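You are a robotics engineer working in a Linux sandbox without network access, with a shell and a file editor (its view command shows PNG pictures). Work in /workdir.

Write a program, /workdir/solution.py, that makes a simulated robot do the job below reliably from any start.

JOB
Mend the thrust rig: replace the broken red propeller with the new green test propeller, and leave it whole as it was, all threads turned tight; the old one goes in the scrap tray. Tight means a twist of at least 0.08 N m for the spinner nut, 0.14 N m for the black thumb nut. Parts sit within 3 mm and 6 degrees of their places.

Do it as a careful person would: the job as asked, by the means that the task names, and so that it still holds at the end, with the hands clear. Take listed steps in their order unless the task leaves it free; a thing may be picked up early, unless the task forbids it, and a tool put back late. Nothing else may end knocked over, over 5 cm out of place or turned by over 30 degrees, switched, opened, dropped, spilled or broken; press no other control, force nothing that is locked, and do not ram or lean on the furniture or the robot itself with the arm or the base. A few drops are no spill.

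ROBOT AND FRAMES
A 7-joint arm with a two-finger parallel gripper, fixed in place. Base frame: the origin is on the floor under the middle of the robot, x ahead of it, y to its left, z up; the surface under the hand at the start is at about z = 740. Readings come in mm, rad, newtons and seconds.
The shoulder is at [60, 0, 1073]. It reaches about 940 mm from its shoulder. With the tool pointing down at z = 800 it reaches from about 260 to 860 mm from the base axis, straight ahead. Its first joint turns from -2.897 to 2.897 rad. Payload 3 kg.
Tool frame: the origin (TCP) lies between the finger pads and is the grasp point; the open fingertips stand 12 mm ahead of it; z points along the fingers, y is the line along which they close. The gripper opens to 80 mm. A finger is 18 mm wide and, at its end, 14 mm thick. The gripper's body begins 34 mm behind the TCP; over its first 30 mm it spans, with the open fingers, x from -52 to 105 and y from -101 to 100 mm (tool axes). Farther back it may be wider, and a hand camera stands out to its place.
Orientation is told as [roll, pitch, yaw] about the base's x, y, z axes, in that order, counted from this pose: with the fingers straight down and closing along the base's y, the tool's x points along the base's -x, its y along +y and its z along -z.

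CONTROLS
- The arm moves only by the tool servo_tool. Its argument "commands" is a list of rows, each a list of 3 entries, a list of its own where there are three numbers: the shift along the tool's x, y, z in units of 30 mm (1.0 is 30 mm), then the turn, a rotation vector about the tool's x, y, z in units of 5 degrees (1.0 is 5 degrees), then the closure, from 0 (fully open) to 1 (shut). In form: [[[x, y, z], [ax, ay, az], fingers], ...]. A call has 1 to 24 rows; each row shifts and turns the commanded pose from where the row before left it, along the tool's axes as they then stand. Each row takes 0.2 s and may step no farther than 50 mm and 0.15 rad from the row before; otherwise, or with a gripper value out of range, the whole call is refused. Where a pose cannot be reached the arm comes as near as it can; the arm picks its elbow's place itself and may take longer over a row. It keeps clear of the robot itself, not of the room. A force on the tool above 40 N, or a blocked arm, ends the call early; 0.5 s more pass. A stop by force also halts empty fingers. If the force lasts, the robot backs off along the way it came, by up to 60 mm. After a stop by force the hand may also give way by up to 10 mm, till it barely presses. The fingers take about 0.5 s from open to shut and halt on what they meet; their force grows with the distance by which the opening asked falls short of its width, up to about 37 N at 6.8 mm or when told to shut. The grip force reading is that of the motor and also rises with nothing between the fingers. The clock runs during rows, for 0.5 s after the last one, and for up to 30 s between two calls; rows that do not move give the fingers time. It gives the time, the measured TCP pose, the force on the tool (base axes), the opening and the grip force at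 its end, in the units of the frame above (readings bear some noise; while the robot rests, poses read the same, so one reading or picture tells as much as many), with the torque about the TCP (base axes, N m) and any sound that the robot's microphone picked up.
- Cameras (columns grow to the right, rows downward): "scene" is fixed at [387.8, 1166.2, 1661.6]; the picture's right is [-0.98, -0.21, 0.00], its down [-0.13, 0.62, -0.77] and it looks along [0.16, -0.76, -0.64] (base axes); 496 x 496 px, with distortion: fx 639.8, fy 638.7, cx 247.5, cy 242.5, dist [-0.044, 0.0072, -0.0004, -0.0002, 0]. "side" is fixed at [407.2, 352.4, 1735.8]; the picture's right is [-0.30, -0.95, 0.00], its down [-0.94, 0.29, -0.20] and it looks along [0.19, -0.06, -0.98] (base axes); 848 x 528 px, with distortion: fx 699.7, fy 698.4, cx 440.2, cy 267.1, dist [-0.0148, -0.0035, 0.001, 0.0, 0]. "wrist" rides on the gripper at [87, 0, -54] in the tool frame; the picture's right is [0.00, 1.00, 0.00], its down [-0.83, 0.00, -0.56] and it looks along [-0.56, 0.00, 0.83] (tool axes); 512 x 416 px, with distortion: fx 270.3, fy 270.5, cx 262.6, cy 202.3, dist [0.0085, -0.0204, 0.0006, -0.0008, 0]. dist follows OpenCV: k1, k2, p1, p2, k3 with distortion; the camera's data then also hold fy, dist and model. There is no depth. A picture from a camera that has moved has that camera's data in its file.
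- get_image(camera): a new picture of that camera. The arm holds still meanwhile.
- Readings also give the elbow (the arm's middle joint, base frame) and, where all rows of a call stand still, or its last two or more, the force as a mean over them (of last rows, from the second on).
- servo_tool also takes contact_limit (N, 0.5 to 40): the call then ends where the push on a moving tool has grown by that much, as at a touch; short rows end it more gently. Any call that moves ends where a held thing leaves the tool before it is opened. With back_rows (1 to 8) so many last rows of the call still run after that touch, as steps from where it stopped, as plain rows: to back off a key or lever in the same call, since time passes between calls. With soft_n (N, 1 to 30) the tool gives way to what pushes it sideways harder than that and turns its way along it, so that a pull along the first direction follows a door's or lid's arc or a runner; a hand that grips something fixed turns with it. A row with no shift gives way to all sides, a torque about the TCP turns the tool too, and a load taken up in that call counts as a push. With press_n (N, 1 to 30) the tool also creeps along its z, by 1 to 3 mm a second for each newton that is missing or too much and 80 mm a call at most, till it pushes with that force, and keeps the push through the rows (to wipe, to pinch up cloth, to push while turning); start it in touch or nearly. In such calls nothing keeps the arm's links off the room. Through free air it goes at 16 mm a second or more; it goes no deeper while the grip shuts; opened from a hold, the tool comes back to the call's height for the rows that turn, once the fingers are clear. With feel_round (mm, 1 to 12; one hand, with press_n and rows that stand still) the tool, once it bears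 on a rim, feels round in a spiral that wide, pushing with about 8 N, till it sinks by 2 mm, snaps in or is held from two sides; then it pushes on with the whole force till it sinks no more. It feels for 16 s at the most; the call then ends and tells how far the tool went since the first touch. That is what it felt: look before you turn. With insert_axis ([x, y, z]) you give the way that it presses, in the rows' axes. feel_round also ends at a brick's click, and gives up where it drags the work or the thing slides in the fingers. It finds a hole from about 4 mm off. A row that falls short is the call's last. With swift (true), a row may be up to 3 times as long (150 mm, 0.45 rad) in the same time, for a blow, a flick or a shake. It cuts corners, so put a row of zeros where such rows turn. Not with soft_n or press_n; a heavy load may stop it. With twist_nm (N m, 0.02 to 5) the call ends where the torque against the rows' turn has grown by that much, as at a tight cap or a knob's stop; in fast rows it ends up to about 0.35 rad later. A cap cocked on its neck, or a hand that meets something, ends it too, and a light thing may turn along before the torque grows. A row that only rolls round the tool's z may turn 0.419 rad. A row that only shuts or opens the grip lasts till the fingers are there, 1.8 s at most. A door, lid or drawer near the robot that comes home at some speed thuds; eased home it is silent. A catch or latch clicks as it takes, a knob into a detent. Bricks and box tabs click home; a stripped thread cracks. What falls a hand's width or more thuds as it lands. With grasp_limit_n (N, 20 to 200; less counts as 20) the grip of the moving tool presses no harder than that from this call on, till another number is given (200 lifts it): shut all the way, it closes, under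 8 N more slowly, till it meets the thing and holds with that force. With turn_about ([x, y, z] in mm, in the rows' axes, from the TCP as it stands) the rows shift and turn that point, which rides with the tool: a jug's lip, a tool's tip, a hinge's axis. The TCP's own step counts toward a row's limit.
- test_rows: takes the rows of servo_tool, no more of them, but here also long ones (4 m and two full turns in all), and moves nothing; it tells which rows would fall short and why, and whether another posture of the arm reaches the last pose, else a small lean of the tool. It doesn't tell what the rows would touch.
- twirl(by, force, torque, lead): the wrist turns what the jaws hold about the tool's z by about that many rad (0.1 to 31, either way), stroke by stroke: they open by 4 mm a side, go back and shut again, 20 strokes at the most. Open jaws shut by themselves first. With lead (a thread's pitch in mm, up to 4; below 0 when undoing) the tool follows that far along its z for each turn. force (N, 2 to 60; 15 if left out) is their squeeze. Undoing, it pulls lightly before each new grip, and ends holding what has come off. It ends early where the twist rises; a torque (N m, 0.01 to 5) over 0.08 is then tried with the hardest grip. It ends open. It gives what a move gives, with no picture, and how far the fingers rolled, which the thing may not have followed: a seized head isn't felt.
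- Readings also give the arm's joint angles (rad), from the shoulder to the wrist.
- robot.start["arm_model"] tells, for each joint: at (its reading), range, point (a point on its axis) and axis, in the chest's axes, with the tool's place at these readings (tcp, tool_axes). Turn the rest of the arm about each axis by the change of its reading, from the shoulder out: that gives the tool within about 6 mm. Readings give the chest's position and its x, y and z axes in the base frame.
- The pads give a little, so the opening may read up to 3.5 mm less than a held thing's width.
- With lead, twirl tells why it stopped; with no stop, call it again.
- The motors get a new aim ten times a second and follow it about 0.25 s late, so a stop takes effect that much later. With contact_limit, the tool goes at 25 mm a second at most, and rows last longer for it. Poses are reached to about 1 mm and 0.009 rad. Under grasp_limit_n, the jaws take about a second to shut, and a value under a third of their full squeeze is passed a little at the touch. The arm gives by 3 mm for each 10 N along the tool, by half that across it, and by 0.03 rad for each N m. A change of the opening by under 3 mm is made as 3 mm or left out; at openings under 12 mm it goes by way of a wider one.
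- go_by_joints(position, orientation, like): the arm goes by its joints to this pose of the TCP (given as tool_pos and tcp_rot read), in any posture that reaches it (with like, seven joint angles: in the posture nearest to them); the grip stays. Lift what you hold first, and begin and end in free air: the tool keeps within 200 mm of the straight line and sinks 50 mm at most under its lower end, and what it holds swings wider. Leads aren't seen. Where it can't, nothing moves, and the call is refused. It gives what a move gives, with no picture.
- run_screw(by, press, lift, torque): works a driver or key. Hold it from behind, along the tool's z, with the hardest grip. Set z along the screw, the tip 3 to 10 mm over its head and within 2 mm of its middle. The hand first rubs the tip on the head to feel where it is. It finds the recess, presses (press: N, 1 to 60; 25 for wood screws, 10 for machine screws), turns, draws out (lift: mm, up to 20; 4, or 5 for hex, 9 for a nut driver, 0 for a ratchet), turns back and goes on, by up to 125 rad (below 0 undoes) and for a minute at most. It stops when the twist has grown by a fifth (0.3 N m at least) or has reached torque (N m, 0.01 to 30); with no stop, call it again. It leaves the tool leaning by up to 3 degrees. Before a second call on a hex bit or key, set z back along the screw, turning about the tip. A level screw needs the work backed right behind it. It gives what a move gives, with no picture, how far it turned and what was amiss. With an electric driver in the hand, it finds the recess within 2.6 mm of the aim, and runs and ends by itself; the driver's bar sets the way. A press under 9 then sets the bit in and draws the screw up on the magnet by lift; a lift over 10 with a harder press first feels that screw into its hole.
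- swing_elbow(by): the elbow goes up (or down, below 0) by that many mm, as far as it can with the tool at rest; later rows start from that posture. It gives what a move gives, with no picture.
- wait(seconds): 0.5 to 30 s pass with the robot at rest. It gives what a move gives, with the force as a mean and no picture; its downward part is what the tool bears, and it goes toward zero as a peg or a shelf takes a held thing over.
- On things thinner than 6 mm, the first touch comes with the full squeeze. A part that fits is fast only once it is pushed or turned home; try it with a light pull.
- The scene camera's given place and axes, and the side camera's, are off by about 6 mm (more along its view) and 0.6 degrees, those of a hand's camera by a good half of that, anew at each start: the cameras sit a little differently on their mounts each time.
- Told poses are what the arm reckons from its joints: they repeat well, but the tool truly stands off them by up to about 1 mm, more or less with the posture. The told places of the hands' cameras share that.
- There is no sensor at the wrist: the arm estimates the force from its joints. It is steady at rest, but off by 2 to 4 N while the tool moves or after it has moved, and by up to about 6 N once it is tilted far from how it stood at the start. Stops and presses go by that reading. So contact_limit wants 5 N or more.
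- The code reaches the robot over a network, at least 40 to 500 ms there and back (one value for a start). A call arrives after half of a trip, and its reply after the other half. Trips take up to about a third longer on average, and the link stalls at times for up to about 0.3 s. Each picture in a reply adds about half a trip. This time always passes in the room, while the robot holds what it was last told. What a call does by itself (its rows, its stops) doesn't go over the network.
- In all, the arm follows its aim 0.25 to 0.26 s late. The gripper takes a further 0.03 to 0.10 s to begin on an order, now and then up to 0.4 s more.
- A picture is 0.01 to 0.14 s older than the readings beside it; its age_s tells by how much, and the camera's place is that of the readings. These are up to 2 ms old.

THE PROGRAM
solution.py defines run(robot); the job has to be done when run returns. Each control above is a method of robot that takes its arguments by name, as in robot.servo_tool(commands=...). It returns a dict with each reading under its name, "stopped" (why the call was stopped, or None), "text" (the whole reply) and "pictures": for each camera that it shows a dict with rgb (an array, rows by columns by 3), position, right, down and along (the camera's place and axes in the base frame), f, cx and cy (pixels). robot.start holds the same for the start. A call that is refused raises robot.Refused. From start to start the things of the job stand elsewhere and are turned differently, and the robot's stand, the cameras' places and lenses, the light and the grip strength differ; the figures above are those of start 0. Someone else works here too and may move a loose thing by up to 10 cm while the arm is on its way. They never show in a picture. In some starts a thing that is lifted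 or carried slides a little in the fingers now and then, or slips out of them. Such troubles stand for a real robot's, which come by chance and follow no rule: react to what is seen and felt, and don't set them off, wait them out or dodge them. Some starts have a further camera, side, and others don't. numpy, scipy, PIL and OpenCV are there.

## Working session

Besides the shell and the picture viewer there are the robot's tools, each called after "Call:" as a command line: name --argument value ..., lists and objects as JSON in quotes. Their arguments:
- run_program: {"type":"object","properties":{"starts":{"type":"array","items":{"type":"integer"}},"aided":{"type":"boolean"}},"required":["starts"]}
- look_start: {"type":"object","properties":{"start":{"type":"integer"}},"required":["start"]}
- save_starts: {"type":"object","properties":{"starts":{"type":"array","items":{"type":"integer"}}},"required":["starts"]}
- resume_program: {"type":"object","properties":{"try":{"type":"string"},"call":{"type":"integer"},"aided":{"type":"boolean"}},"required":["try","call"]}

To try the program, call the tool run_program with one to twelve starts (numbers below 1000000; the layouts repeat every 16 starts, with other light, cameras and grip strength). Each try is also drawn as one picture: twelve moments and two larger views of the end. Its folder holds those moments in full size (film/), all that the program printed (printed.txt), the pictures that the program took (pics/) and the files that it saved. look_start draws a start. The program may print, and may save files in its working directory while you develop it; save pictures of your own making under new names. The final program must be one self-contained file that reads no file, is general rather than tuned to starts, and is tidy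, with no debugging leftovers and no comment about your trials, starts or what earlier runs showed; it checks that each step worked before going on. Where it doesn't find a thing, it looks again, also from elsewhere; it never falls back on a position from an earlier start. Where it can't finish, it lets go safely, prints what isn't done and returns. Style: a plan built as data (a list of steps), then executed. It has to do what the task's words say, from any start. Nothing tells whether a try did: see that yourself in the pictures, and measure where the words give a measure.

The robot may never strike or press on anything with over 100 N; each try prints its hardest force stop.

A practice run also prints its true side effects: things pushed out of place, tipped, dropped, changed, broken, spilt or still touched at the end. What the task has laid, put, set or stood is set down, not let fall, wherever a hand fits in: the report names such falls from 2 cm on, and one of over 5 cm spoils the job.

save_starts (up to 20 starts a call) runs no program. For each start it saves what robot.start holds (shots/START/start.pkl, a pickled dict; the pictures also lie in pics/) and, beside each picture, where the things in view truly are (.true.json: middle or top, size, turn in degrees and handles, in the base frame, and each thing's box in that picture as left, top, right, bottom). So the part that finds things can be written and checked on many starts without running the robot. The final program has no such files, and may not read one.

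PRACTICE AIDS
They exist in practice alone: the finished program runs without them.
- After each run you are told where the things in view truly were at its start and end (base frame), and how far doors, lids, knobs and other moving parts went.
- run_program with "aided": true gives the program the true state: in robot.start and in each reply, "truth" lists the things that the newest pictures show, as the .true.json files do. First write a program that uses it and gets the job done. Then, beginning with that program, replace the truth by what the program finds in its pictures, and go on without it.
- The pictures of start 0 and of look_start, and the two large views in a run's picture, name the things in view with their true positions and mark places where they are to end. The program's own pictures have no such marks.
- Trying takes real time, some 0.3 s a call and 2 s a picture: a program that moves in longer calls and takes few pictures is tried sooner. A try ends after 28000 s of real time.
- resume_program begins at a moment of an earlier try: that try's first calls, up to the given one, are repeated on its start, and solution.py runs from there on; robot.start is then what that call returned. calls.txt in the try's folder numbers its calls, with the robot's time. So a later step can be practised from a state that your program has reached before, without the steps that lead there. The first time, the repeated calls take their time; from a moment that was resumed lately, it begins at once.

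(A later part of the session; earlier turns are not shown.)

```bash
cd /workdir; sed -n 1,520p src/d_job.py
```

```text
# ---------------------------------------------------------------- the job

@dataclass
class Part:
    name: str
    shape: list                    # upright solids on its foot
    wide: float                    # between the jaws
    tall: float
    middle: float                  # height over its foot at which it shows in a picture
    grip: float                    # height of the TCP over its foot
    seat: float                    # height of its foot on the rig
    reach: float                   # its radius, with the fingers round it
    along: float = 0.0             # its place along the guard's bar
    tight: float = 0.0             # the twist asked for, N m
    lead_in: float = 0.0           # height over its seat at which it rests on the bare thread
    colour: object = None
    length: float = 0.0
    on_rig: bool = True
    fell: bool = False             # it has slipped from the fingers, and so may lie anyhow
    place: np.ndarray = None       # its foot, where last seen or put
    yaw: float = 0.0
    home: np.ndarray = None        # its foot on the rig
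    spot: np.ndarray = None        # the place on the bench that is kept for it
    rise: float = 0.0              # how far a nut stands over its seat
    in_hand: np.ndarray = None     # its foot in the hand's frame
    lean: np.ndarray = None        # the hand's tilt, at yaw 0, with which it stands upright
    sag: float = 0.0               # how far it may hang below its foot in the hand

    @property
    def at_home(self):
        """On the rig, or lying loose where it belongs."""
        return self.on_rig or apart(self.place, self.home) < 8


def rig_parts():
    nut = dict(grip=13.5, reach=26, lead_in=5.0)
    thumb = dict(nut, shape=[(0, 0, 0, 0, 10, 0, 12)], wide=20.0, tall=12.0, middle=8.0, tight=0.14,
                 seat=GUARD_SEAT + GUARD_THICK)
    guard = [(0, 0, 0, 0, 70, 0, GUARD_THICK), (0, 0, 83, 0, BAR_HALF, 0, GUARD_THICK), (0, 0, 8, 0, 9, 0, GUARD_TALL)]
    blades = dict(shape=[(0, 0, 55, 0, 9, 0, 10)], wide=HUB_WIDE, tall=HUB_TALL, middle=5.0, grip=13.7,
                  seat=HUB_SEAT, reach=65)
    parts = [Part('near thumb nut', along=-POST_SPAN, **thumb),
             Part('far thumb nut', along=POST_SPAN, **thumb),
             Part('guard', guard, wide=17.5, tall=GUARD_TALL, middle=3.0, grip=19.0, seat=GUARD_SEAT, reach=92),
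             Part('spinner nut', [(0, 0, 0, 0, 7.5, 0, 21)], wide=15.0, tall=21.0, middle=15.0, seat=75.8,
                  tight=0.08, **nut),
             Part('red propeller', colour=redness, length=104, **blades),
             Part('green propeller', colour=greenness, length=127, on_rig=False, **blades)]
    return {part.name: part for part in parts}


class Job:
    CLEAR = 165.0                  # height of the TCP at which the hand clears the rig
    CONE = 0.45                    # half of a stroke that swings the leaning hand round a nut

    def __init__(self, robot):
        self.arm = Arm(robot)
        self.cameras = [name for name in ('side', 'scene') if name in robot.start['pictures']]
        self.parts = rig_parts()
        self.guard = self.parts['guard']
        self.nuts = [part for part in self.parts.values() if part.tight]
        self.bench = BENCH
        self.rig = self.tray = self.held = None
        self.away = None           # the bearing from the rig's front to its back
        self.blade_yaw = None      # how the old blades stood
        self.grid = self.bare = self.clutter = None
        self.before = None         # pictures of the rig, and the nuts as they lay in them
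        self.vain_grips = []

    # ------------------------------------------------------------ getting about

    def level(self, place, height):
        return at_height(place, self.bench + height)

    def over(self, place, tilt):
        """Where a hand that backs out of `place` along its own axis is clear of the rig."""
        back = turn(tilt) @ UP
        return place + back * max(self.bench + self.CLEAR - place[2], 0) / back[2]

    def rise(self):
        arm = self.arm
        if arm.place[2] < self.bench + self.CLEAR - 3:
            arm.run(arm.path(self.over(arm.aim, arm.tilt), step=25))

    def travel(self, place, yaw, tilt=None):
        """Out, across, and slowly in along the hand's axis to `place`."""
        arm = self.arm
        self.rise()
        arm.sync()
        if tilt is None:
            tilt = max(arm.lean(place), arm.lean(self.over(place, NO_TILT)), key=np.linalg.norm)
        over = self.over(place, tilt)
        rows = arm.roll(yaw) if abs(yaw - arm.yaw) > 1.5 and arm.can_turn(arm.aim, yaw) else []
        arm.run(rows + arm.path(over, yaw, tilt) + arm.rest())
        if place[2] < over[2]:
            arm.creep(place)

    def solids(self, but):
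        """Points all through the rig, the tray and the parts other than `but`."""
        things = [(FITTINGS, self.level(self.rig.place, 0), self.away),
                  (TRAY, self.level(self.tray.place, 0), self.tray.yaw)] if self.tray else []
        things += [(part.shape, part.place, part.yaw) for part in self.parts.values() if part is not but]
        return np.concatenate([fill(*thing) for thing in things])

    def clear_height(self, solids, place, yaw, tilt):
        """The least height of the TCP at which the hand and the held part pass over all that is there."""
        part = self.held
        foot = orientation(yaw, tilt) @ part.in_hand
        solids = solids[distances(solids, place) < 220]
        on_wood = self.room(part, place) > part.reach + 6 and np.linalg.norm(tilt) < 0.2
        ground = np.max(solids[distances(solids, place + foot) < part.reach + 6, 2] - self.bench,
                        initial=3 if on_wood else CLUTTER)
        least, height = ground + 7 + 0.35 * part.tall + part.sag - foot[2], self.CLEAR
        while height > least:
            gap = hand_gaps(solids, self.level(place, height), yaw, tilt, part.wide).min()
            if gap < 9:
                break
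            height -= gap - 7
        return max(height, least)

    def door(self, part):
        """Where the shortest way from the part's home leaves the rig's plate on the robot's side."""
        if part.along:
            return part.home + (heading(self.rig.yaw) * np.sign(part.along) - heading(self.away)) * 46
        return part.home - heading(self.away) * 150

    def carry(self, place, yaw, tilt):
        """Take the held part to over `place`, no higher than things require, so that a fall would be short."""
        arm, part, rows = self.arm, self.held, []
        solids = self.solids(part)
        arm.sync()
        while arm.aim[2] < self.bench + self.clear_height(solids, arm.aim, arm.yaw, arm.tilt) - 12:
            rows += arm.path(arm.back(14), step=20)
        by_door = (apart(arm.aim, part.home) < 20) != (apart(place, part.home) < 20)
        stops = np.array([arm.aim] + [self.door(part)] * by_door + [place])
        marks = np.cumsum([0] + [apart(*leg) + 0.01 for leg in zip(stops, stops[1:])])
        leans = spin(-arm.yaw) @ arm.tilt, spin(-yaw) @ tilt
        count = max(marks[-1] / 14, (abs(yaw - arm.yaw) + np.linalg.norm(leans[1] - leans[0])) / 0.13)
        way = []
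        for share in np.linspace(0, 1, int(count) + 2):
            turned = arm.yaw + (yaw - arm.yaw) * share
            way.append((np.array([np.interp(share * marks[-1], marks, axis) for axis in stops.T]),
                        turned, spin(turned) @ (leans[0] + (leans[1] - leans[0]) * share)))
        heights = [self.clear_height(solids, *pose) for pose in way]
        for (point, *axes), height in zip(way[1:], np.maximum(heights[:-1], heights[1:])):
            if abs(self.bench + height - arm.aim[2]) > 4:
                rows += arm.path(self.level(arm.aim, height), step=20)
            rows += arm.path(self.level(point, height), *axes, step=20)
        arm.run(rows + arm.rest())
        self.check_hold()

    def roomiest(self, part, choices):
        """Of the poses (place, yaw, tilt, cost) at a part, the one in reach where the hand is least hemmed in."""
        arm = self.arm
        choices = [(place, yaw, tilt, cost) for place, yaw, tilt, cost in choices if arm.can_turn(place, yaw)
                   and arm.reaches(place, tilt) and arm.reaches(self.over(place, tilt), tilt)
                   and apart(self.over(place, tilt), arm.shoulder) > 210]
        if not choices:
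            raise Trouble(f'the {part.name} is out of reach')
        clouds = [points[distances(points, choices[0][0]) < 220] for points in (self.solids(part), self.clutter)]

        def hemmed_in(choice):
            place, yaw, tilt, cost = choice
            for points, weight in zip(clouds, (1.0, 0.2)):
                gaps = hand_gaps(points[points[:, 2] > place[2] - hover(tilt) + 1], place, yaw, tilt, part.wide + 16)
                cost += weight * np.sum(np.maximum(10 - gaps, 0) ** 2)
            return cost

        return min(choices, key=hemmed_in)[:3]

    def yaws_along(self, place, yaw):
        """The hand's yaws along a line, each with a cost that favours the camera on the robot's side."""
        bearing = self.arm.bearing(place)
        choices = nearest_angle(yaw, bearing, np.pi) + np.pi * np.arange(-1, 2)
        return [(one, 2 * abs(one - bearing - 0.3)) for one in choices]

    # ------------------------------------------------------------ looking for things

    def look_at(self, place, height, yaw=None):
        """A picture from the hand, with `place` well in front of the fingers."""
        yaw = self.arm.bearing(place) if yaw is None else yaw
        self.travel(self.level(place - heading(yaw) * height / 7, height), yaw)
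        return self.arm.look()

    def lookouts(self):
        """Pictures from high over the bench, beginning near the rig."""
        arm = self.arm
        first = arm.bearing(self.rig.place if self.rig else arm.place)
        for radius, aside in ((480, 0), (480, -0.55), (480, 0.55), (620, 0), (620, -0.5), (380, -1.1), (380, 1.1)):
            self.travel(self.level(arm.shoulder + heading(first + aside) * radius, 310), first + aside)
            yield arm.look()

    def overviews(self):
        """Pictures of the rig from two fixed places before it."""
        self.rise()
        self.arm.run(self.arm.jaws(80))
        for before, height in ((90, 175), (170, 330)):
            self.travel(self.level(self.rig.place - heading(self.away) * before, height), self.away)
            yield self.arm.look()

    def confirm(self, find, height, hint):
        """Look at a likely place from close by, and follow up what shows near it."""
        for _ in range(3):
            if hint is None or apart(hint, self.arm.shoulder) > 880:
                break
            at_rig = self.away is not None and apart(hint, self.rig.place) < 150
            view = self.look_at(hint, 190 + max(height - 40, 0), self.away if at_rig else None)
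            seen = find(view, self.level(hint, height), 130)
            if seen and apart(seen.place, hint) < 30:
                seen.eye = view.eye
                return seen
            hint = seen and seen.place
        return None

    def search(self, name, find, height, last=None):
        """Find a thing: where it was, else with the room's cameras, else from all over the bench."""
        def hints():
            yield last
            middle = self.level(self.rig.place if self.rig else self.arm.place, height)
            for camera in self.cameras:
                yield find(self.arm.look(camera), middle, 600)
            for view in self.lookouts():
                yield find(view, self.level(self.arm.place + heading(self.arm.yaw) * 60, height), 350)

        for hint in filter(None, hints()):
            seen = self.confirm(find, height, hint.place)
            if seen:
                return seen
        raise Trouble(f'the {name} is not to be seen')

    def finder(self, part):
        if part is self.guard:
            return find_guard
        if part.colour:
            return lambda *where: find_propeller(*where, part.colour, part.length, self.rig.place)
        solids = self.solids(part)
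        others = self.clutter[distances(self.clutter, self.rig.place) > 200]

        def find(view, centre, half):
            found = [one for one in find_nuts(view, centre, half, bool(part.along), solids)
                     if distances(others, one.place).min(initial=99) > 6 or apart(one.place, part.place) < 15]
            return min(found, key=lambda one: apart(one.place, part.place if half > 200 else centre), default=None)
        return find

    def note_scene(self):
        """Keep pictures of the rig, by which a nut that falls can be told from all else."""
        self.before = list(self.overviews()), [fill(nut.shape, nut.place) for nut in self.nuts]

    def find_fallen(self, part):
        """Look for a part that may have come down on or near the rig."""
        plate, find = self.level(self.rig.place, PLATE_TOP + 4), self.finder(part)
        for old, view in zip(self.before[0], self.overviews()):
            if part is self.guard:
                seen = find_leaning_guard(view, self.level(plate - heading(self.away) * 70, 0), self.away + np.pi)
            elif part.colour:
                seen = find(view, plate, 160)
            else:
                seen = self.find_fallen_nut(part, old, view)
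            if seen:
                seen.eye = view.eye if seen.eye is None else seen.eye
                return seen
        return None

    def find_fallen_nut(self, nut, old, view):
        """A change on bare wood has to look like the nut; on anything else it is taken on trust, for a while."""
        solids = self.solids(nut)
        ignored = self.before[1] + [fill(other.shape, other.place) for other in self.nuts if other is not nut]
        for change in find_changes(old, view, self.level(self.rig.place, PLATE_TOP + 4), np.concatenate(ignored)):
            if distances(solids, change.place).min() > 20:
                seen = self.confirm(self.finder(nut), nut.middle, change.place)
                if seen:
                    return seen
            elif sum(apart(place, change.place) < 20 for place, _, _ in self.vain_grips) < 4:
                return change
        return None

    def seek(self, part):
        find, height = self.finder(part), part.place[2] - self.bench + part.middle
        seen = self.confirm(find, height, part.place)
        if part.fell and (not seen or apart(seen.place, self.rig.place) < 175):
            seen = self.find_fallen(part) or seen
        seen = seen or self.search(part.name, find, height)
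        part.place, part.yaw = at_height(seen.place, part.place[2]), seen.yaw
        return seen

    def come_close(self, part, seen, yaw, over):
        """Stand `over` the bench above a loose part, and see that it is still there."""
        again = self.finder(part)(self.look_at(seen.place, over, yaw), seen.place, 40)
        if again is None or apart(again.place, seen.place) > 7:
            raise Trouble(f'the {part.name} is not where it was seen')
        return again

    # ------------------------------------------------------------ holding and letting go

    def shut_on(self, part, force=FIRM):
        if abs(self.arm.grip(force) - part.wide) > 3.5:
            raise Trouble(f'the jaws did not get the {part.name}')

    def check_hold(self):
        part = self.held
        if part and self.arm.empty:
            self.note_left(part, fell=True)
            raise Trouble(f'the {part.name} slipped from the fingers')

    def note_left(self, part, fell=False):
        arm = self.arm
        part.place, part.yaw = self.level(arm.place + arm.axes @ part.in_hand, 0), arm.yaw
        part.fell, self.held = part.fell or fell, None

    def lift(self, part, foot, by, sag=0.0):
        """Draw a gripped part straight up, off whatever its foot stands on."""
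        arm = self.arm
        _, yaw, tilt = arm.measured()
        part.in_hand, part.lean, part.sag = arm.axes.T @ (foot - arm.place) * [1, 0, 1], spin(-yaw) @ tilt, sag
        if arm.send(arm.path(arm.aim + UP * by, step=2.0), contact_limit=11 if part.tight else 18) and not arm.empty:
            part.on_rig = part.at_home and not sag
            raise Trouble(f'the {part.name} sticks')
        self.held, part.on_rig = part, False
        self.check_hold()

    def let_go(self, part):
        arm = self.arm
        arm.run(arm.jaws(max(arm.opening, part.wide) + 14) + arm.rest())
        self.held = None
        arm.sync()
        arm.creep(arm.back(part.tall + 14))

    def lower_onto(self, part, place, yaws):
        """Bring the held part, upright and at the best of the (yaw, cost), down till it stands at `place`."""
        arm, choices = self.arm, []
        for yaw, cost in yaws:
            tilt = spin(yaw) @ part.lean
            pose = place - orientation(yaw, tilt) @ part.in_hand
            choices.append((pose, yaw, max(tilt, arm.lean(pose), key=np.linalg.norm), cost))
        pose, yaw, tilt = self.roomiest(part, choices)
        self.carry(pose, yaw, tilt)
        if arm.aim[2] > pose[2] + 18 + part.sag:
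            arm.creep(pose + UP * (14 + part.sag))
        height = arm.touch(place[2] + TIP - 3)
        self.check_hold()
        if height is None or height > pose[2] + 4 + 0.35 * part.tall + part.sag:
            self.bare &= distances(self.grid, place) > 20
            raise Trouble(f'the {part.name} did not come to stand')

    def set_aside(self, part):
        """Stand the held part on its spot, or on another if something has come to lie there."""
        if part.spot is None or self.room(part, part.spot) < part.reach + 4:
            part.spot = self.free_spot(part)
        self.lower_onto(part, part.spot, [(self.arm.yaw + more, 3 * abs(more)) for more in np.arange(-16, 17) * 0.2])
        self.note_left(part)
        self.let_go(part)

    def recover(self):
        """After a trouble: keep what is safely held, leave all else, and get clear."""
        arm = self.arm
        arm.sync()
        if self.held and arm.empty:
            self.note_left(self.held, fell=True)
        if self.held:
            arm.send(arm.path(arm.back(20), step=5.0), contact_limit=20)
        else:
            arm.send(arm.jaws(min(max(arm.opening + 8, 30), 80)) + arm.rest())
            arm.send(arm.path(self.over(arm.aim, arm.tilt), step=5.0), contact_limit=20)

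    def stand_down(self):
        """Put down whatever is held, on a free spot or else right below, and take the hand up."""
        for last_resort in (False, False, True):
            try:
                self.recover()
                if self.held and last_resort:
                    self.arm.send(self.arm.path(self.level(self.arm.aim, TIP), step=5.0), contact_limit=6)
                    self.let_go(self.held)
                elif self.held:
                    self.set_aside(self.held)
                return self.rise()
            except Exception as trouble:
                print(f'standing down: {trouble}')

    # ------------------------------------------------------------ the rig and the bench

    def find_rig(self):
        self.arm.run(self.arm.jaws(80))
        self.rig = self.search('rig', find_guard, GUARD_SEAT + 3)

    def measure_rig(self):
        """Feel the guard's height, then find its place and the camera's mount from four sides."""
        arm, rough = self.arm, self.rig
        bearing = arm.bearing(rough.place)
        views = [self.look_at(rough.place - heading(bearing) * 60, 260)]
        for quarter in range(4):
            self.travel(self.level(rough.place, 175), bearing - 1.5 + quarter * np.pi / 2)
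            views.append(arm.look())
        rough.place = self.level(rough.place, GUARD_SEAT)
        rough = calibrate(views, rough)[1]
        if rough.score < 0.35:
            self.rig = None
            self.find_rig()
            raise Trouble('the guard does not show clearly')
        yaw = nearest_angle(rough.yaw + np.pi / 2, bearing + 0.8, np.pi)
        self.bench = self.feel_top(rough.place + UP * GUARD_TALL, yaw) - GUARD_SEAT - GUARD_TALL
        arm.run(arm.jaws(80))
        rough.place = self.level(rough.place, GUARD_SEAT)
        arm.mount, self.rig = calibrate(views, rough)
        self.rig.yaw = nearest_angle(self.rig.yaw, bearing, np.pi)
        self.away = nearest_angle(self.rig.yaw + np.pi / 2, bearing, np.pi)
        for part in self.parts.values():
            part.home = self.level(self.rig.place + heading(self.rig.yaw) * part.along, part.seat)
            part.place, part.yaw = part.home, self.rig.yaw

    def feel_top(self, top, yaw):
        """The height of a flat top near `top`, felt with the shut fingers."""
        arm = self.arm
        arm.run(arm.jaws(0))
        self.travel(top + UP * (TIP + 9), yaw)
        height = arm.touch(top[2] + TIP - 8)
        tilt = np.linalg.norm(arm.tilt)
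        self.rise()
        if height is None:
            raise Trouble('the fingers felt nothing where they should')
        return height - TIP - (9 * tilt if tilt > 0.02 else 0)

    def survey_bench(self):
        """Find the spare parts, chart the bare wood before the rig and keep a spot on it for each part."""
        rig, green = self.rig, self.parts['green propeller']
        self.bare = seen = False
        for along in (100, -180):
            view = self.look_at(rig.place + heading(rig.yaw) * along - heading(self.away) * 240, 320, self.away)
            wood, known = self.chart_wood(view)
            self.bare, seen = self.bare | wood, seen | known
        behind = (self.grid - rig.place) @ heading(self.away)
        taken = ndimage.binary_opening(seen & ~self.bare) & (distances(self.grid, rig.place) > 135)
        taken[1::2], taken[:, 1::2] = False, False
        self.clutter = np.concatenate([self.grid[taken & ((height <= CLUTTER) | (behind > 130))] + UP * height
                                       for height in (12, 25, CLUTTER, 70, 110)])
        spare = self.search(green.name, self.finder(green), PEG_SEAT + green.middle)
        green.place, green.yaw = self.level(spare.place, PEG_SEAT), spare.yaw
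        self.bare &= (behind < 0) & (distances(self.grid, green.place) > 50)
        self.seek_tray()
        for part in sorted(self.parts.values(), key=lambda one: -one.reach):
            if not part.colour:
                part.spot = self.free_spot(part)

    def seek_tray(self):
        self.tray = self.search('scrap tray', lambda *where: find_tray(*where, self.rig.place), TRAY_RIM - 8, self.tray)
        return self.tray

    def chart_wood(self, view):
        """Which cells of the bench's grid show bare wood, and which show at all."""
        chart = Chart(view, self.level(self.rig.place, 0), 520, 4.0)
        self.grid = chart.points
        wood = ndimage.binary_closing(wooden(chart) & (chart.rgb[..., 0] > 0.45 * wood_tone(chart)[1]))
        return wood, ndimage.binary_erosion(chart.known, iterations=2)

    def check_spot(self, part):
        """Take whatever has come to lie near the part's spot off the chart of bare wood."""
        wood, known = self.chart_wood(self.look_at(part.spot, 220))
        for other in self.parts.values():
            if not other.on_rig:
                known &= distances(self.grid, other.place) > other.reach
        self.bare &= wood | ~known | (distances(self.grid, part.spot) > part.reach + 30)

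    def room(self, part, place):
        """How far the bare wood reaches round `place`, up to the other loose parts."""
        gaps = [apart(place, other.place) - other.reach + 10 for other in self.parts.values()
                if other is not part and not other.on_rig]
        return min([distances(self.grid[~self.bare], place).min()] + gaps)

    def free_spot(self, part):
        """Bare wood in easy reach, clear of the rig, of the edges and of the other parts and their spots."""
        spare = ndimage.distance_transform_edt(self.bare) * 4.0 - part.reach
        for other in self.parts.values():
            taken = other.spot if other.on_rig else other.place
            if other is not part and taken is not None:
                spare = np.minimum(spare, distances(self.grid, taken) - other.reach - part.reach)
        reach, away = distances(self.grid, self.arm.shoulder), distances(self.grid, self.rig.place)
        worth = np.minimum(spare, 40) + 3 * np.minimum(spare - 12, 0) - 0.1 * away
        worth[(reach < 370) | (reach > 730) | (away < (190 if part is self.guard else 215)) | (spare < 0)] = -np.inf
        if not np.isfinite(worth.max()):
            raise Trouble(f'there is no room for the {part.name}')
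        return self.grid[np.unravel_index(np.argmax(worth), worth.shape)]

    # ------------------------------------------------------------ picking parts up

    def hold(self, part):
        """Have the part in hand, wherever it lies by now."""
        if self.held is part:
            self.check_hold()
        elif part is self.guard:
            self.pick_guard()
        elif part.tight and part.at_home:
            self.unscrew(part)
        elif part.at_home or part.colour is greenness:
            self.pick_propeller(part)
        else:
            self.grab(part, self.seek(part))

    def miss(self, part, what):
        """A loose part that is not where it belongs after all has to be sought."""
        if not part.on_rig and part.at_home:
            part.place = self.level(self.door(part), 0)
        return Trouble(f'the {part.name} {what}')

    def grab(self, part, seen, grips=None):
        """Take a nut or a propeller that lies anyhow, by the roomiest of the grips (yaw, pitch)."""
        arm, solids = self.arm, self.solids(part)
        bearing = arm.bearing(seen.place)
        if grips is None:
            yaws = seen.yaw + np.pi * np.arange(-2, 4) if part.colour else bearing + np.arange(*TWIST_RANGE, 0.2)
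            grips = [(yaw, pitch) for yaw in yaws for pitch in (*PITCH_RANGE, -0.5, -0.3, -0.15, 0, 0.15, 0.35)]

        def ground(place):
            under = solids[(distances(solids, place) < 4) & (solids[:, 2] < self.bench + 45), 2]
            return at_height(place, under.max(initial=self.bench))

        sight = seen.place - seen.eye
        middle = ground(seen.place + sight * (ground(seen.place)[2] + part.middle - seen.place[2]) / sight[2])
        choices = []
        for along in (-40, -20, 0, 20, 40) if part.colour else (0,):
            foot = ground(middle + heading(seen.yaw) * along)
            for yaw, pitch in grips:
```

```bash
cd /workdir; sed -n 520,1030p src/d_job.py
```

```text
            for yaw, pitch in grips:
                tilt = pitched(yaw, pitch)
                place = foot + UP * hover(tilt) - heading(yaw) * 3 * np.sin(pitch)
                again = sum(apart(place, at) < 15 and abs(yaw - at_yaw) < 0.5 and np.linalg.norm(tilt - at_tilt) < 0.2
                            for at, at_yaw, at_tilt in self.vain_grips)
                cost = 20 * abs(pitch) + 0.2 * abs(along) + abs(yaw - bearing) + 40 * again
                choices.append((place, yaw, tilt, cost))
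        place, yaw, tilt = self.roomiest(part, choices)
        self.vain_grips.append((place, yaw, tilt))
        self.rise()
        arm.run(arm.jaws(part.wide + 16))
        self.travel(place + turn(tilt) @ UP * 12, yaw, tilt)
        if arm.send(arm.path(place, step=1.5) + arm.rest(), contact_limit=7):
            arm.run(arm.path(arm.back(2)))
        if not 1.5 < arm.grip(FIRM) < part.wide + 10:
            raise Trouble(f'the jaws did not get the {part.name}')
        self.lift(part, at_height(middle, place[2] - hover(tilt)), 8, sag=0.25 * part.reach)
        self.vain_grips.clear()

    def lay_free(self, part):
        """See that a loose part lies on open wood, with room for the hand all round."""
        for _ in range(3):
            if self.held or part.at_home:
                self.hold(part)
                self.set_aside(part)
            seen = self.seek(part)
            if (apart(seen.place, self.rig.place) > 205 and self.room(part, seen.place) > 25
                    and not self.arm.lean(part.place).any()):
                return seen
            self.grab(part, seen)
        raise Trouble(f'the {part.name} does not lie free')

    def tip_over(self, nut, seen, yaw):
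        """Turn the nut's side that faces along `yaw` downward; returns the way that its top faces then."""
        self.grab(nut, seen, [(yaw + np.pi * half, PITCH_RANGE[1 - half % 2]) for half in range(-3, 4)])
        nut.lean = pitched(0, sum(PITCH_RANGE)) - nut.lean
        nut.in_hand = orientation(0, nut.lean).T @ -UP * hover(nut.lean)
        self.set_aside(nut)
        return self.arm.yaw + np.pi * (np.dot(nut.lean, pitched(0, 1)) > 0)

    def stand_up(self, nut, seen):
        """Turn a lying nut square to the jaws, feel which end of the spinner is its foot, and tip it onto that."""
        arm, pose = self.arm, nut.place + UP * nut.grip
        yaws = arm.bearing(pose) - 0.4 + np.arange(4) * np.pi / 4
        arm.run(arm.jaws(46))
        self.travel(pose, yaws[0])
        for yaw in yaws:
            arm.run(arm.jaws(46) + arm.roll(yaw) + arm.rest())
            if arm.grip(LIGHT) < min(nut.wide, nut.tall) + 1.3:
                break
        if nut.along:
            yaw += np.pi / 2
        else:
            arm.run(arm.jaws(30) + arm.path(pose + heading(yaw) * 15, step=8.0) + arm.rest())
            yaw += np.pi * (arm.grip(LIGHT) < 13.3)
        arm.run(arm.jaws(34) + arm.rest())
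        self.tip_over(nut, seen, yaw)

    def turn_over(self, nut):
        yaw = self.arm.bearing(nut.place)
        for _ in range(2):
            yaw = self.tip_over(nut, self.seek(nut), yaw)

    def centre_nut(self, nut):
        """Two grips at right angles bring a nut that stands on open wood onto the hand's axis."""
        arm = self.arm
        for _ in range(4):
            seen = self.lay_free(nut)
            bearing, either = arm.bearing(seen.place), nut.place + UP * (nut.tall + nut.wide) / 2
            if not nut.fell or abs(self.feel_top(either, bearing) - self.bench - nut.tall) < 3:
                break
            self.stand_up(nut, seen)
        else:
            raise Trouble(f'the {nut.name} does not stand up')
        facing = np.clip(nearest_angle(direction(self.rig.place - seen.place), bearing), bearing - 1.5, bearing + 1.5)
        foot = self.level(self.come_close(nut, seen, facing + np.pi / 2, 75).place, 0)
        arm.run(arm.jaws(nut.wide + 24) + arm.path(foot + UP * (nut.tall + TIP + 8), step=20))
        arm.creep(foot + UP * nut.grip)
        arm.settle(foot + UP * nut.grip, facing + np.pi / 2, NO_TILT, within=0.7)
        self.shut_on(nut, LIGHT)
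        first = arm.place
        arm.run(arm.jaws(nut.wide + 16) + arm.roll(facing) + arm.rest())
        self.shut_on(nut, LIGHT)
        ahead = arm.axes[:, 0] * [1, 1, 0]
        foot = self.level(arm.place + ahead * np.dot(first - arm.place, ahead), 0)
        lean = np.linalg.norm(self.thread_tilt(nut, cone=True))
        if lean:
            tilt = pitched(arm.yaw, lean)
            pose = self.nut_pose(nut, foot, tilt)
            arm.run(arm.jaws(nut.wide + 6) + arm.path(arm.aim + pose - arm.place, tilt=tilt, step=2.0) + arm.rest())
            arm.settle(pose, arm.yaw, tilt)
        self.shut_on(nut)
        self.lift(nut, foot, 8)

    def grip_top(self, part, foot, yaw, slant=NO_TILT):
        """From close above, shut the jaws on the guard's block or on a hub."""
        arm, up = self.arm, turn(slant) @ UP
        pose = foot + up * part.grip
        tilt = slant if slant.any() else arm.lean(pose)
        near = pose + up * max(24, np.dot(arm.aim - pose, up) - 70)
        arm.run(arm.jaws(part.wide + 16) + arm.path(near, yaw, tilt))
        arm.creep(pose)
        arm.settle(pose, yaw, tilt, within=0.4)
        self.shut_on(part)

    def pick_guard(self):
        """Grip the guard's block, square to the guard, which may lean on something after a fall."""
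        arm, guard = self.arm, self.guard
        if guard.at_home:
            place, axes = guard.home, spin(self.rig.yaw)
            yaw = nearest_angle(self.rig.yaw, arm.bearing(place) + 0.8, np.pi)
            self.travel(self.level(place, self.CLEAR), yaw)
            view = arm.look()
        else:
            seen = self.seek(guard)
            up = turn(seen.tilt) @ UP
            pose = seen.place + up * (guard.grip - guard.middle)
            tilt = max(seen.tilt, arm.lean(pose), key=np.linalg.norm)
            yaw = self.roomiest(guard, [(pose, one, tilt, cost) for one, cost in self.yaws_along(pose, seen.yaw)])[1]
            self.travel(pose + up * 90 - heading(yaw) * 16, yaw, tilt)
            view = arm.look()
            seen = find_guard(view, seen.place, 40, seen.tilt) or seen
            place, axes = seen.place - up * guard.middle, turn(seen.tilt) @ spin(seen.yaw)
        doubt = 20 if guard.fell else 1
        foot, axes, share = locate_guard(view, place, axes, [5, 5, 0.3 * doubt], [0.005 * doubt, 0.005 * doubt, 0.1])
        if share < (0.18 if guard.fell else 0.3):
            raise self.miss(guard, 'does not show clearly')
        bar, slant = yaw_and_tilt(axes @ HAND_DOWN, yaw)
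        if np.linalg.norm(slant) < 0.04:
            slant = NO_TILT
        if abs(foot[2] - place[2]) < 2:
            foot = at_height(foot, place[2])
        self.grip_top(guard, foot, nearest_angle(bar, yaw, np.pi), slant)
        self.lift(guard, foot, 20, sag=guard.reach * np.linalg.norm(slant))
        guard.lean = NO_TILT

    def blades_on_shaft(self, part):
        """The yaw of the hand that grips the propeller on the shaft."""
        bearing = self.arm.bearing(part.home)
        for aside in (0, 1.5):
            seen = self.finder(part)(self.look_at(part.home, self.CLEAR, bearing + aside), part.home + UP * 5, 10)
            if seen is not None and apart(seen.place, part.home) < 20:
                part.yaw = nearest_angle(seen.yaw, bearing + 0.8, np.pi)
                return part.yaw
        raise self.miss(part, 'does not show on the shaft')

    def pick_propeller(self, part):
        """Grip the hub across the blades."""
        if part.at_home:
            foot, yaw = part.home, self.blades_on_shaft(part)
        else:
            seen = self.lay_free(part) if part.fell else self.seek(part)
            pose = part.place + UP * part.grip
            yaws = self.yaws_along(pose, seen.yaw)
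            yaw = self.roomiest(part, [(pose, one, self.arm.lean(pose), cost) for one, cost in yaws])[1]
            seen = self.come_close(part, seen, yaw, 125)
            yaw = nearest_angle(seen.yaw, yaw, np.pi)
            foot = self.locate_hub(part, seen, yaw)
            if foot[2] > self.bench + TRAY_FLOOR + 1:
                self.bare &= distances(self.grid, foot) > 50
        self.grip_top(part, foot, yaw)
        self.lift(part, foot, 20 if part.at_home else 14)

    def locate_hub(self, part, seen, yaw):
        """The foot of a loose propeller's hub, from its bore as seen from two sides."""
        arm = self.arm
        across = yaw + np.pi / 2 * np.sign(arm.bearing(seen.place) + 0.3 - yaw)
        top = seen.place + UP * (HUB_TALL - part.middle)
        weight, pull = np.zeros((3, 3)), np.zeros(3)
        for side in (across, yaw):
            arm.run(arm.roll(side))
            arm.creep(self.level(seen.place - heading(side) * 20, 88))
            view = arm.look()
            bore = find_hole(view, top, 14)
            if bore is None:
                raise Trouble(f'the hub of the {part.name} does not show')
            ray = (bore.place - view.eye) / np.linalg.norm(bore.place - view.eye)
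            sideways = np.eye(3) - np.outer(ray, ray)
            weight, pull = weight + sideways, pull + sideways @ view.eye
        top = np.linalg.solve(weight, pull)
        rest = min((0.0, TRAY_FLOOR, PEG_SEAT), key=lambda one: abs(self.bench + one + HUB_TALL - top[2]))
        if abs(self.bench + rest + HUB_TALL - top[2]) > 4:
            raise Trouble(f'the hub of the {part.name} does not show clearly')
        part.place = self.level(top, rest)
        return part.place

    # ------------------------------------------------------------ threads

    def thread_tilt(self, nut, cone):
        """The lean that the hand needs at this nut; a swing round it needs a little more."""
        tilt = self.arm.lean(nut.home + UP * (nut.grip + 6))
        size = np.linalg.norm(tilt)
        return tilt * (1 / np.cos(self.CONE) + 0.005 / size) if cone and size else tilt

    @staticmethod
    def nut_pose(nut, foot, tilt):
        """The TCP for a grip on a nut; a leaning hand stands higher, to keep its fingertips clear."""
        return foot + UP * (nut.grip - 6) + turn(tilt) @ UP * (6 + 26 * np.linalg.norm(tilt))

    def stroke_start(self, nut, way, cone):
        """Yaw and tilt at which a stroke begins; `way` is 1 to tighten, -1 to undo."""
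        bearing, tilt = self.arm.bearing(nut.home), self.thread_tilt(nut, cone)
        if cone:
            return bearing + way * self.CONE, spin(way * self.CONE) @ tilt
        return bearing + TWIST_RANGE[way > 0], tilt

    def regrip(self, nut, way, cone, force):
        """Open, go back round the nut and grip it again."""
        arm = self.arm
        yaw, tilt = self.stroke_start(nut, way, cone)
        pose = self.nut_pose(nut, nut.home + UP * max(nut.rise, 1.0), tilt)
        if apart(arm.place, pose) > 6 or arm.place[2] > pose[2] + 8:
            arm.run(arm.jaws(nut.wide + 12))
            self.travel(pose, yaw, tilt)
        else:
            arm.run(arm.jaws(nut.wide + 9) + arm.roll(yaw))
            arm.sync()
            if np.linalg.norm(pose - arm.place) > 3 or np.linalg.norm(tilt - arm.tilt) > 0.02:
                arm.run(arm.path(pose, yaw, tilt) + arm.rest())
        arm.settle(pose, arm.measured()[1], tilt, within=0.7, tries=2)
        self.shut_on(nut, force)

    def turn_nut(self, nut, way, cone, twist=None, angle=None, sweep=0.41):
        """One stroke with the jaws shut. Returns whether the twist stopped it."""
        arm = self.arm
        angle = angle or (2 * self.CONE if cone else STROKE)
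        before, (start, yaw, tilt) = arm.measured()[1], (arm.aim, arm.yaw, arm.tilt)
        climb = -way * angle * LEAD / (2 * np.pi) * (way < 0 or nut.rise > 0)
        if cone:
            rows = []
            for share in np.linspace(0, 1, int(np.ceil(angle / min(sweep, 0.1))) + 1)[1:]:
                swung = spin(-way * angle * share) @ tilt
                shift = self.nut_pose(nut, start, swung) - self.nut_pose(nut, start, tilt) + UP * climb * share
                rows.append(arm.row(start + shift, yaw - way * angle * share, swung))
        else:
            rows = arm.roll(yaw - way * angle, climb, sweep)
        stopped = arm.send(rows, **({'twist_nm': twist} if twist else {}))
        if stopped and 'torque' not in stopped:
            raise Trouble(stopped)
        nut.rise = float(np.clip(nut.rise + (arm.measured()[1] - before) * LEAD / (2 * np.pi), 0, nut.lead_in + 0.5))
        return bool(stopped)

    def comes_free(self):
        """A light pull, and back: does the gripped nut follow the hand?"""
        arm = self.arm
        height, aim = arm.place[2], arm.aim
        arm.send(arm.path(at_height(aim, max(aim[2], height) + 3.4), step=1.2) + arm.rest(2))
        follows = arm.place[2] - height > 1.7
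        arm.run(arm.path(aim))
        return follows

    def unscrew(self, nut):
        """Turn the nut till a pull lifts it, then take it off with the hand's back to the rig."""
        leaning = self.thread_tilt(nut, cone=False).any()
        if nut.on_rig:
            self.sight_post(nut)
            if leaning:
                self.regrip(nut, -1, True, FIRM)
                self.turn_nut(nut, -1, True)
            for _ in range(16):
                self.regrip(nut, -1, False, LIGHT if leaning else FIRM)
                self.turn_nut(nut, -1, False)
                if nut.rise > nut.lead_in - 1.5 and self.comes_free():
                    break
            else:
                raise GiveUp(f'the {nut.name} does not come off')
        nut.rise = nut.lead_in
        try:
            self.regrip(nut, -1, True, FIRM)
        except Trouble:
            raise self.miss(nut, 'is not on its thread')
        self.lift(nut, nut.home + UP * nut.rise, 10)

    def sight_post(self, nut):
        """Take a thumb nut's place anew with the arm in the posture that it will work in."""
        if not nut.along or nut.rise:
            return
        arm, rig = self.arm, self.rig
        arm.run(arm.jaws(80))
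        self.travel(self.level(nut.home, self.CLEAR), arm.bearing(nut.home))
        place, axes, share = locate_guard(arm.look(), rig.place, spin(rig.yaw), [0.5, 0.5, 0.5], [0.001, 0.001, 0.002])
        if share > 0.3:
            nut.home = self.level(place + axes[:, 0] * nut.along, nut.seat)

    def start_thread(self, nut):
        """Set the nut on its thread and turn it till a pull no longer lifts it."""
        arm = self.arm
        cone = self.thread_tilt(nut, cone=False).any()
        self.centre_nut(nut)
        yaw, tilt = self.stroke_start(nut, 1, True)
        pose = nut.home + UP * nut.lead_in - orientation(yaw, tilt) @ nut.in_hand
        self.carry(pose, yaw, tilt)
        for ahead, aside in ((0, 0), (0, 0), (1.3, 0), (-1.3, 0), (0, 1.3), (0, -1.3)):
            arm.close_in(pose + UP * 8 + spin(yaw) @ [ahead, aside, 0], yaw, tilt)
            height = arm.touch(pose[2] - 4)
            self.check_hold()
            upside_down = nut.fell and nut.along and (height is None or height < pose[2] - 2)
            if height is not None and height < pose[2] + 2.5 and not upside_down:
                nut.rise = nut.lead_in
                self.turn_nut(nut, 1, cone, angle=None if cone else self.CONE - TWIST_RANGE[0])
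                if not self.comes_free():
                    self.check_hold()
                    self.held, nut.on_rig, nut.place = None, True, nut.home
                    return
            arm.creep(at_height(arm.aim, pose[2] + 14))
            self.check_hold()
            if upside_down:
                self.set_aside(nut)
                self.turn_over(nut)
                raise Trouble(f'the {nut.name} sank too far onto its stud, and has been turned over')
        raise Trouble(f'the {nut.name} did not take the thread')

    def pull_up(self, nut, cone):
        """Turn the nut with a hard grip, then try it twice: does it at once take more than the twist asked?"""
        self.regrip(nut, 1, cone, WRENCH)
        self.turn_nut(nut, 1, cone, twist=nut.tight + 0.2, angle=0.9, sweep=0.1)
        for _ in range(2):
            self.regrip(nut, 1, cone, WRENCH)
            if not self.turn_nut(nut, 1, cone, twist=nut.tight + 0.06, angle=0.3, sweep=0.04):
                return False
        return True

    def tighten(self, nut):
        """Run the nut down till it takes its twist, and feel that it sits on its seat."""
        arm = self.arm
        leaning = self.thread_tilt(nut, cone=False).any()
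        if leaning:
            self.regrip(nut, 1, True, FIRM)
            self.turn_nut(nut, 1, True)
        for _ in range(int(nut.rise / LEAD * 1.2) + 4):
            self.regrip(nut, 1, False, LIGHT)
            left = (nut.rise + 0.1) / LEAD * 2 * np.pi
            self.turn_nut(nut, 1, False, angle=left if nut.rise and left < STROKE else STROKE)
            if not nut.rise and self.pull_up(nut, leaning):
                break
        else:
            raise Trouble(f'the {nut.name} does not get tight')
        if self.comes_free():
            nut.on_rig = False
            raise Trouble(f'the {nut.name} is not on its thread')
        self.let_go(nut)
        nut.rise = max(self.feel_top(nut.home + UP * nut.tall, arm.yaw) - nut.home[2] - nut.tall, 0.0)
        if nut.rise > 1.5:
            raise Trouble(f'the {nut.name} stands over its seat')
        nut.rise = 0.0

    # ------------------------------------------------------------ the steps of the plan

    def take_off(self, name):
        part = self.parts[name]
        if part.on_rig:
            self.check_spot(part)
        self.hold(part)
        self.set_aside(part)

    def note_blades(self, name):
        self.blade_yaw = self.blades_on_shaft(self.parts[name])

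    def screw_on(self, name):
        nut = self.parts[name]
        if not nut.on_rig:
            self.start_thread(nut)
        self.tighten(nut)

    def scrap(self, name):
        """Set the propeller down in the middle of the tray, along its length."""
        arm, part = self.arm, self.parts[name]
        tray = self.seek_tray()
        self.hold(part)
        if np.linalg.norm(part.lean) > 0.2:
            self.set_aside(part)
            self.hold(part)
        across = heading(tray.yaw + np.pi / 2)
        spot = self.level(tray.place + across * 10 * np.sign(np.dot(across, arm.shoulder - tray.place)), TRAY_FLOOR)
        self.lower_onto(part, spot, self.yaws_along(spot, tray.yaw))
        round_it = Chart(arm.look(), at_height(arm.place, spot[2]) - heading(arm.yaw) * 20, 22, 1.0)
        if wooden(round_it).sum() > 0.3 * round_it.known.sum():
            raise Trouble('the tray is no longer under the hand')
        self.note_left(part)
        self.let_go(part)
        tray = self.seek_tray()
        seen = self.finder(part)(arm.look(), self.level(tray.place, TRAY_FLOOR + 5), 40)
        if seen is None or any(np.abs((seen.place - tray.place) @ spin(tray.yaw))[:2] > (50, 40)):
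            raise Trouble(f'the {name} does not show in the tray')

    def mount_propeller(self, name):
        """Slip the hub over the shaft, then set the blades as the old ones stood."""
        arm, part = self.arm, self.parts[name]
        if not part.on_rig:
            self.hold(part)
            yaw, clear = self.blade_yaw, SHAFT_TOP - HUB_SEAT
            pose = part.home - orientation(yaw) @ part.in_hand
            self.carry(pose, yaw, NO_TILT)
            for ahead, aside in ((0, 0), (1.4, 0), (-1.4, 0), (0, 1.4), (0, -1.4), (2.8, 0), (-2.8, 0)):
                arm.close_in(pose + UP * (clear + 4) + spin(yaw) @ [ahead, aside, 0], yaw, NO_TILT)
                height = arm.touch(pose[2] - 3)
                self.check_hold()
                if height is not None and height < pose[2] + 8:
                    break
                arm.creep(at_height(arm.aim, pose[2] + clear + 14))
            else:
                self.set_aside(part)
                raise Trouble(f'the {name} does not go on the shaft')
            part.on_rig, part.place = True, part.home
            self.let_go(part)
        for _ in range(3):
            yaw = self.blades_on_shaft(part)
            off = nearest_angle(self.blade_yaw - yaw, 0, np.pi)
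            if abs(off) < 0.04:
                return
            self.grip_top(part, part.home, yaw)
            arm.run(arm.roll(arm.yaw + off, sweep=0.05) + arm.rest())
            self.let_go(part)
        raise Trouble(f'the blades of the {name} do not stay in line')

    def mount_guard(self):
        """Set the guard over its two studs, aimed by how it shows in the hand."""
        arm, guard = self.arm, self.guard
        near, far = (part.home for part in self.parts.values() if part.along)
        home, clear = at_height((near + far) / 2, guard.home[2]), STUD_TOP - GUARD_SEAT
        bar = direction(far - near)
        if not guard.on_rig:
            self.hold(guard)
            yaw = bar = nearest_angle(bar, arm.bearing(home) + 0.8, np.pi)
            self.carry(home, yaw, NO_TILT)
            place, axes = guard.in_hand, HAND_DOWN
            for ahead, aside in ((0, 0), (0, 0), (1.2, 0), (-1.2, 0), (0, 1.2), (0, -1.2)):
                view = arm.look()
                hand, hand_axes = view.tool
                place, axes, share = locate_guard(view, hand + hand_axes @ place, hand_axes @ axes,
                                                  [4, 4, 4], [0.1, 0.1, 0.03])
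                if share < 0.25:
                    self.set_aside(guard)
                    raise Trouble('the guard does not show clearly in the hand')
                place, axes = hand_axes.T @ (place - hand), hand_axes.T @ axes
                yaw, tilt = yaw_and_tilt(spin(bar) @ axes.T, yaw)
                pose = home - orientation(yaw, tilt) @ place
                arm.close_in(pose + UP * (clear + 3) + spin(bar) @ [ahead, aside, 0], yaw, tilt)
                height = arm.touch(pose[2] - 4)
                self.check_hold()
                if height is not None and height < pose[2] + 3:
                    break
                arm.creep(at_height(arm.aim, pose[2] + clear + 13))
            else:
                self.set_aside(guard)
                raise Trouble('the guard does not go on its posts')
            guard.on_rig, guard.place, guard.yaw = True, home, bar
            self.let_go(guard)
        self.check_guard()

    def check_guard(self):
        rig = self.rig
        self.travel(self.level(rig.place, 175), self.arm.bearing(rig.place))
        place, axes, share = locate_guard(self.arm.look(), rig.place, spin(rig.yaw), [4, 4, 4], [0.1, 0.1, 0.1])
        if share < 0.3 or np.linalg.norm(place - rig.place) > 2.5 or axes[2, 2] < np.cos(0.035):
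            raise Trouble('the guard does not sit on its posts')

    def withdraw(self):
        arm = self.arm
        bearing = arm.bearing(self.rig.place)
        arm.run(arm.jaws(80))
        self.travel(self.level(self.rig.place - heading(bearing) * 220, 320), bearing)


PLAN = [
    ('find the rig', Job.find_rig),
    ('measure the rig', Job.measure_rig),
    ('survey the bench', Job.survey_bench),
    ('look over the whole rig', Job.note_scene),
    ('take off the near thumb nut', Job.take_off, 'near thumb nut'),
    ('take off the far thumb nut', Job.take_off, 'far thumb nut'),
    ('take off the guard', Job.take_off, 'guard'),
    ('note how the blades stand', Job.note_blades, 'red propeller'),
    ('look over the open rig', Job.note_scene),
    ('take off the spinner nut', Job.take_off, 'spinner nut'),
    ('put the red propeller in the scrap tray', Job.scrap, 'red propeller'),
    ('put the green propeller on the shaft', Job.mount_propeller, 'green propeller'),
    ('look over the rig with its new propeller', Job.note_scene),
    ('screw the spinner nut on tight', Job.screw_on, 'spinner nut'),
    ('put the guard on its posts', Job.mount_guard),
    ('look over the rig with its guard', Job.note_scene),
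    ('screw the near thumb nut on tight', Job.screw_on, 'near thumb nut'),
    ('screw the far thumb nut on tight', Job.screw_on, 'far thumb nut'),
    ('check the guard', Job.check_guard),
    ('take the hand clear', Job.withdraw),
]
TRIES = 8


def attempt(job, title, action, *arguments):
    for _ in range(TRIES):
        try:
            return action(job, *arguments)
        except Trouble as trouble:
            print(f'{title}: {trouble}')
            job.recover()
    raise GiveUp(f'{TRIES} tries failed')


def run(robot):
    job = Job(robot)
    for number, step in enumerate(PLAN):
        try:
            attempt(job, *step)
        except Exception as reason:
            job.stand_down()
            print(f'Stopped at "{step[0]}": {reason!r}.')
            print('Not done: ' + '; '.join(title for title, *_ in PLAN[number:]) + '.')
            return
    print('The rig is mended.')
```

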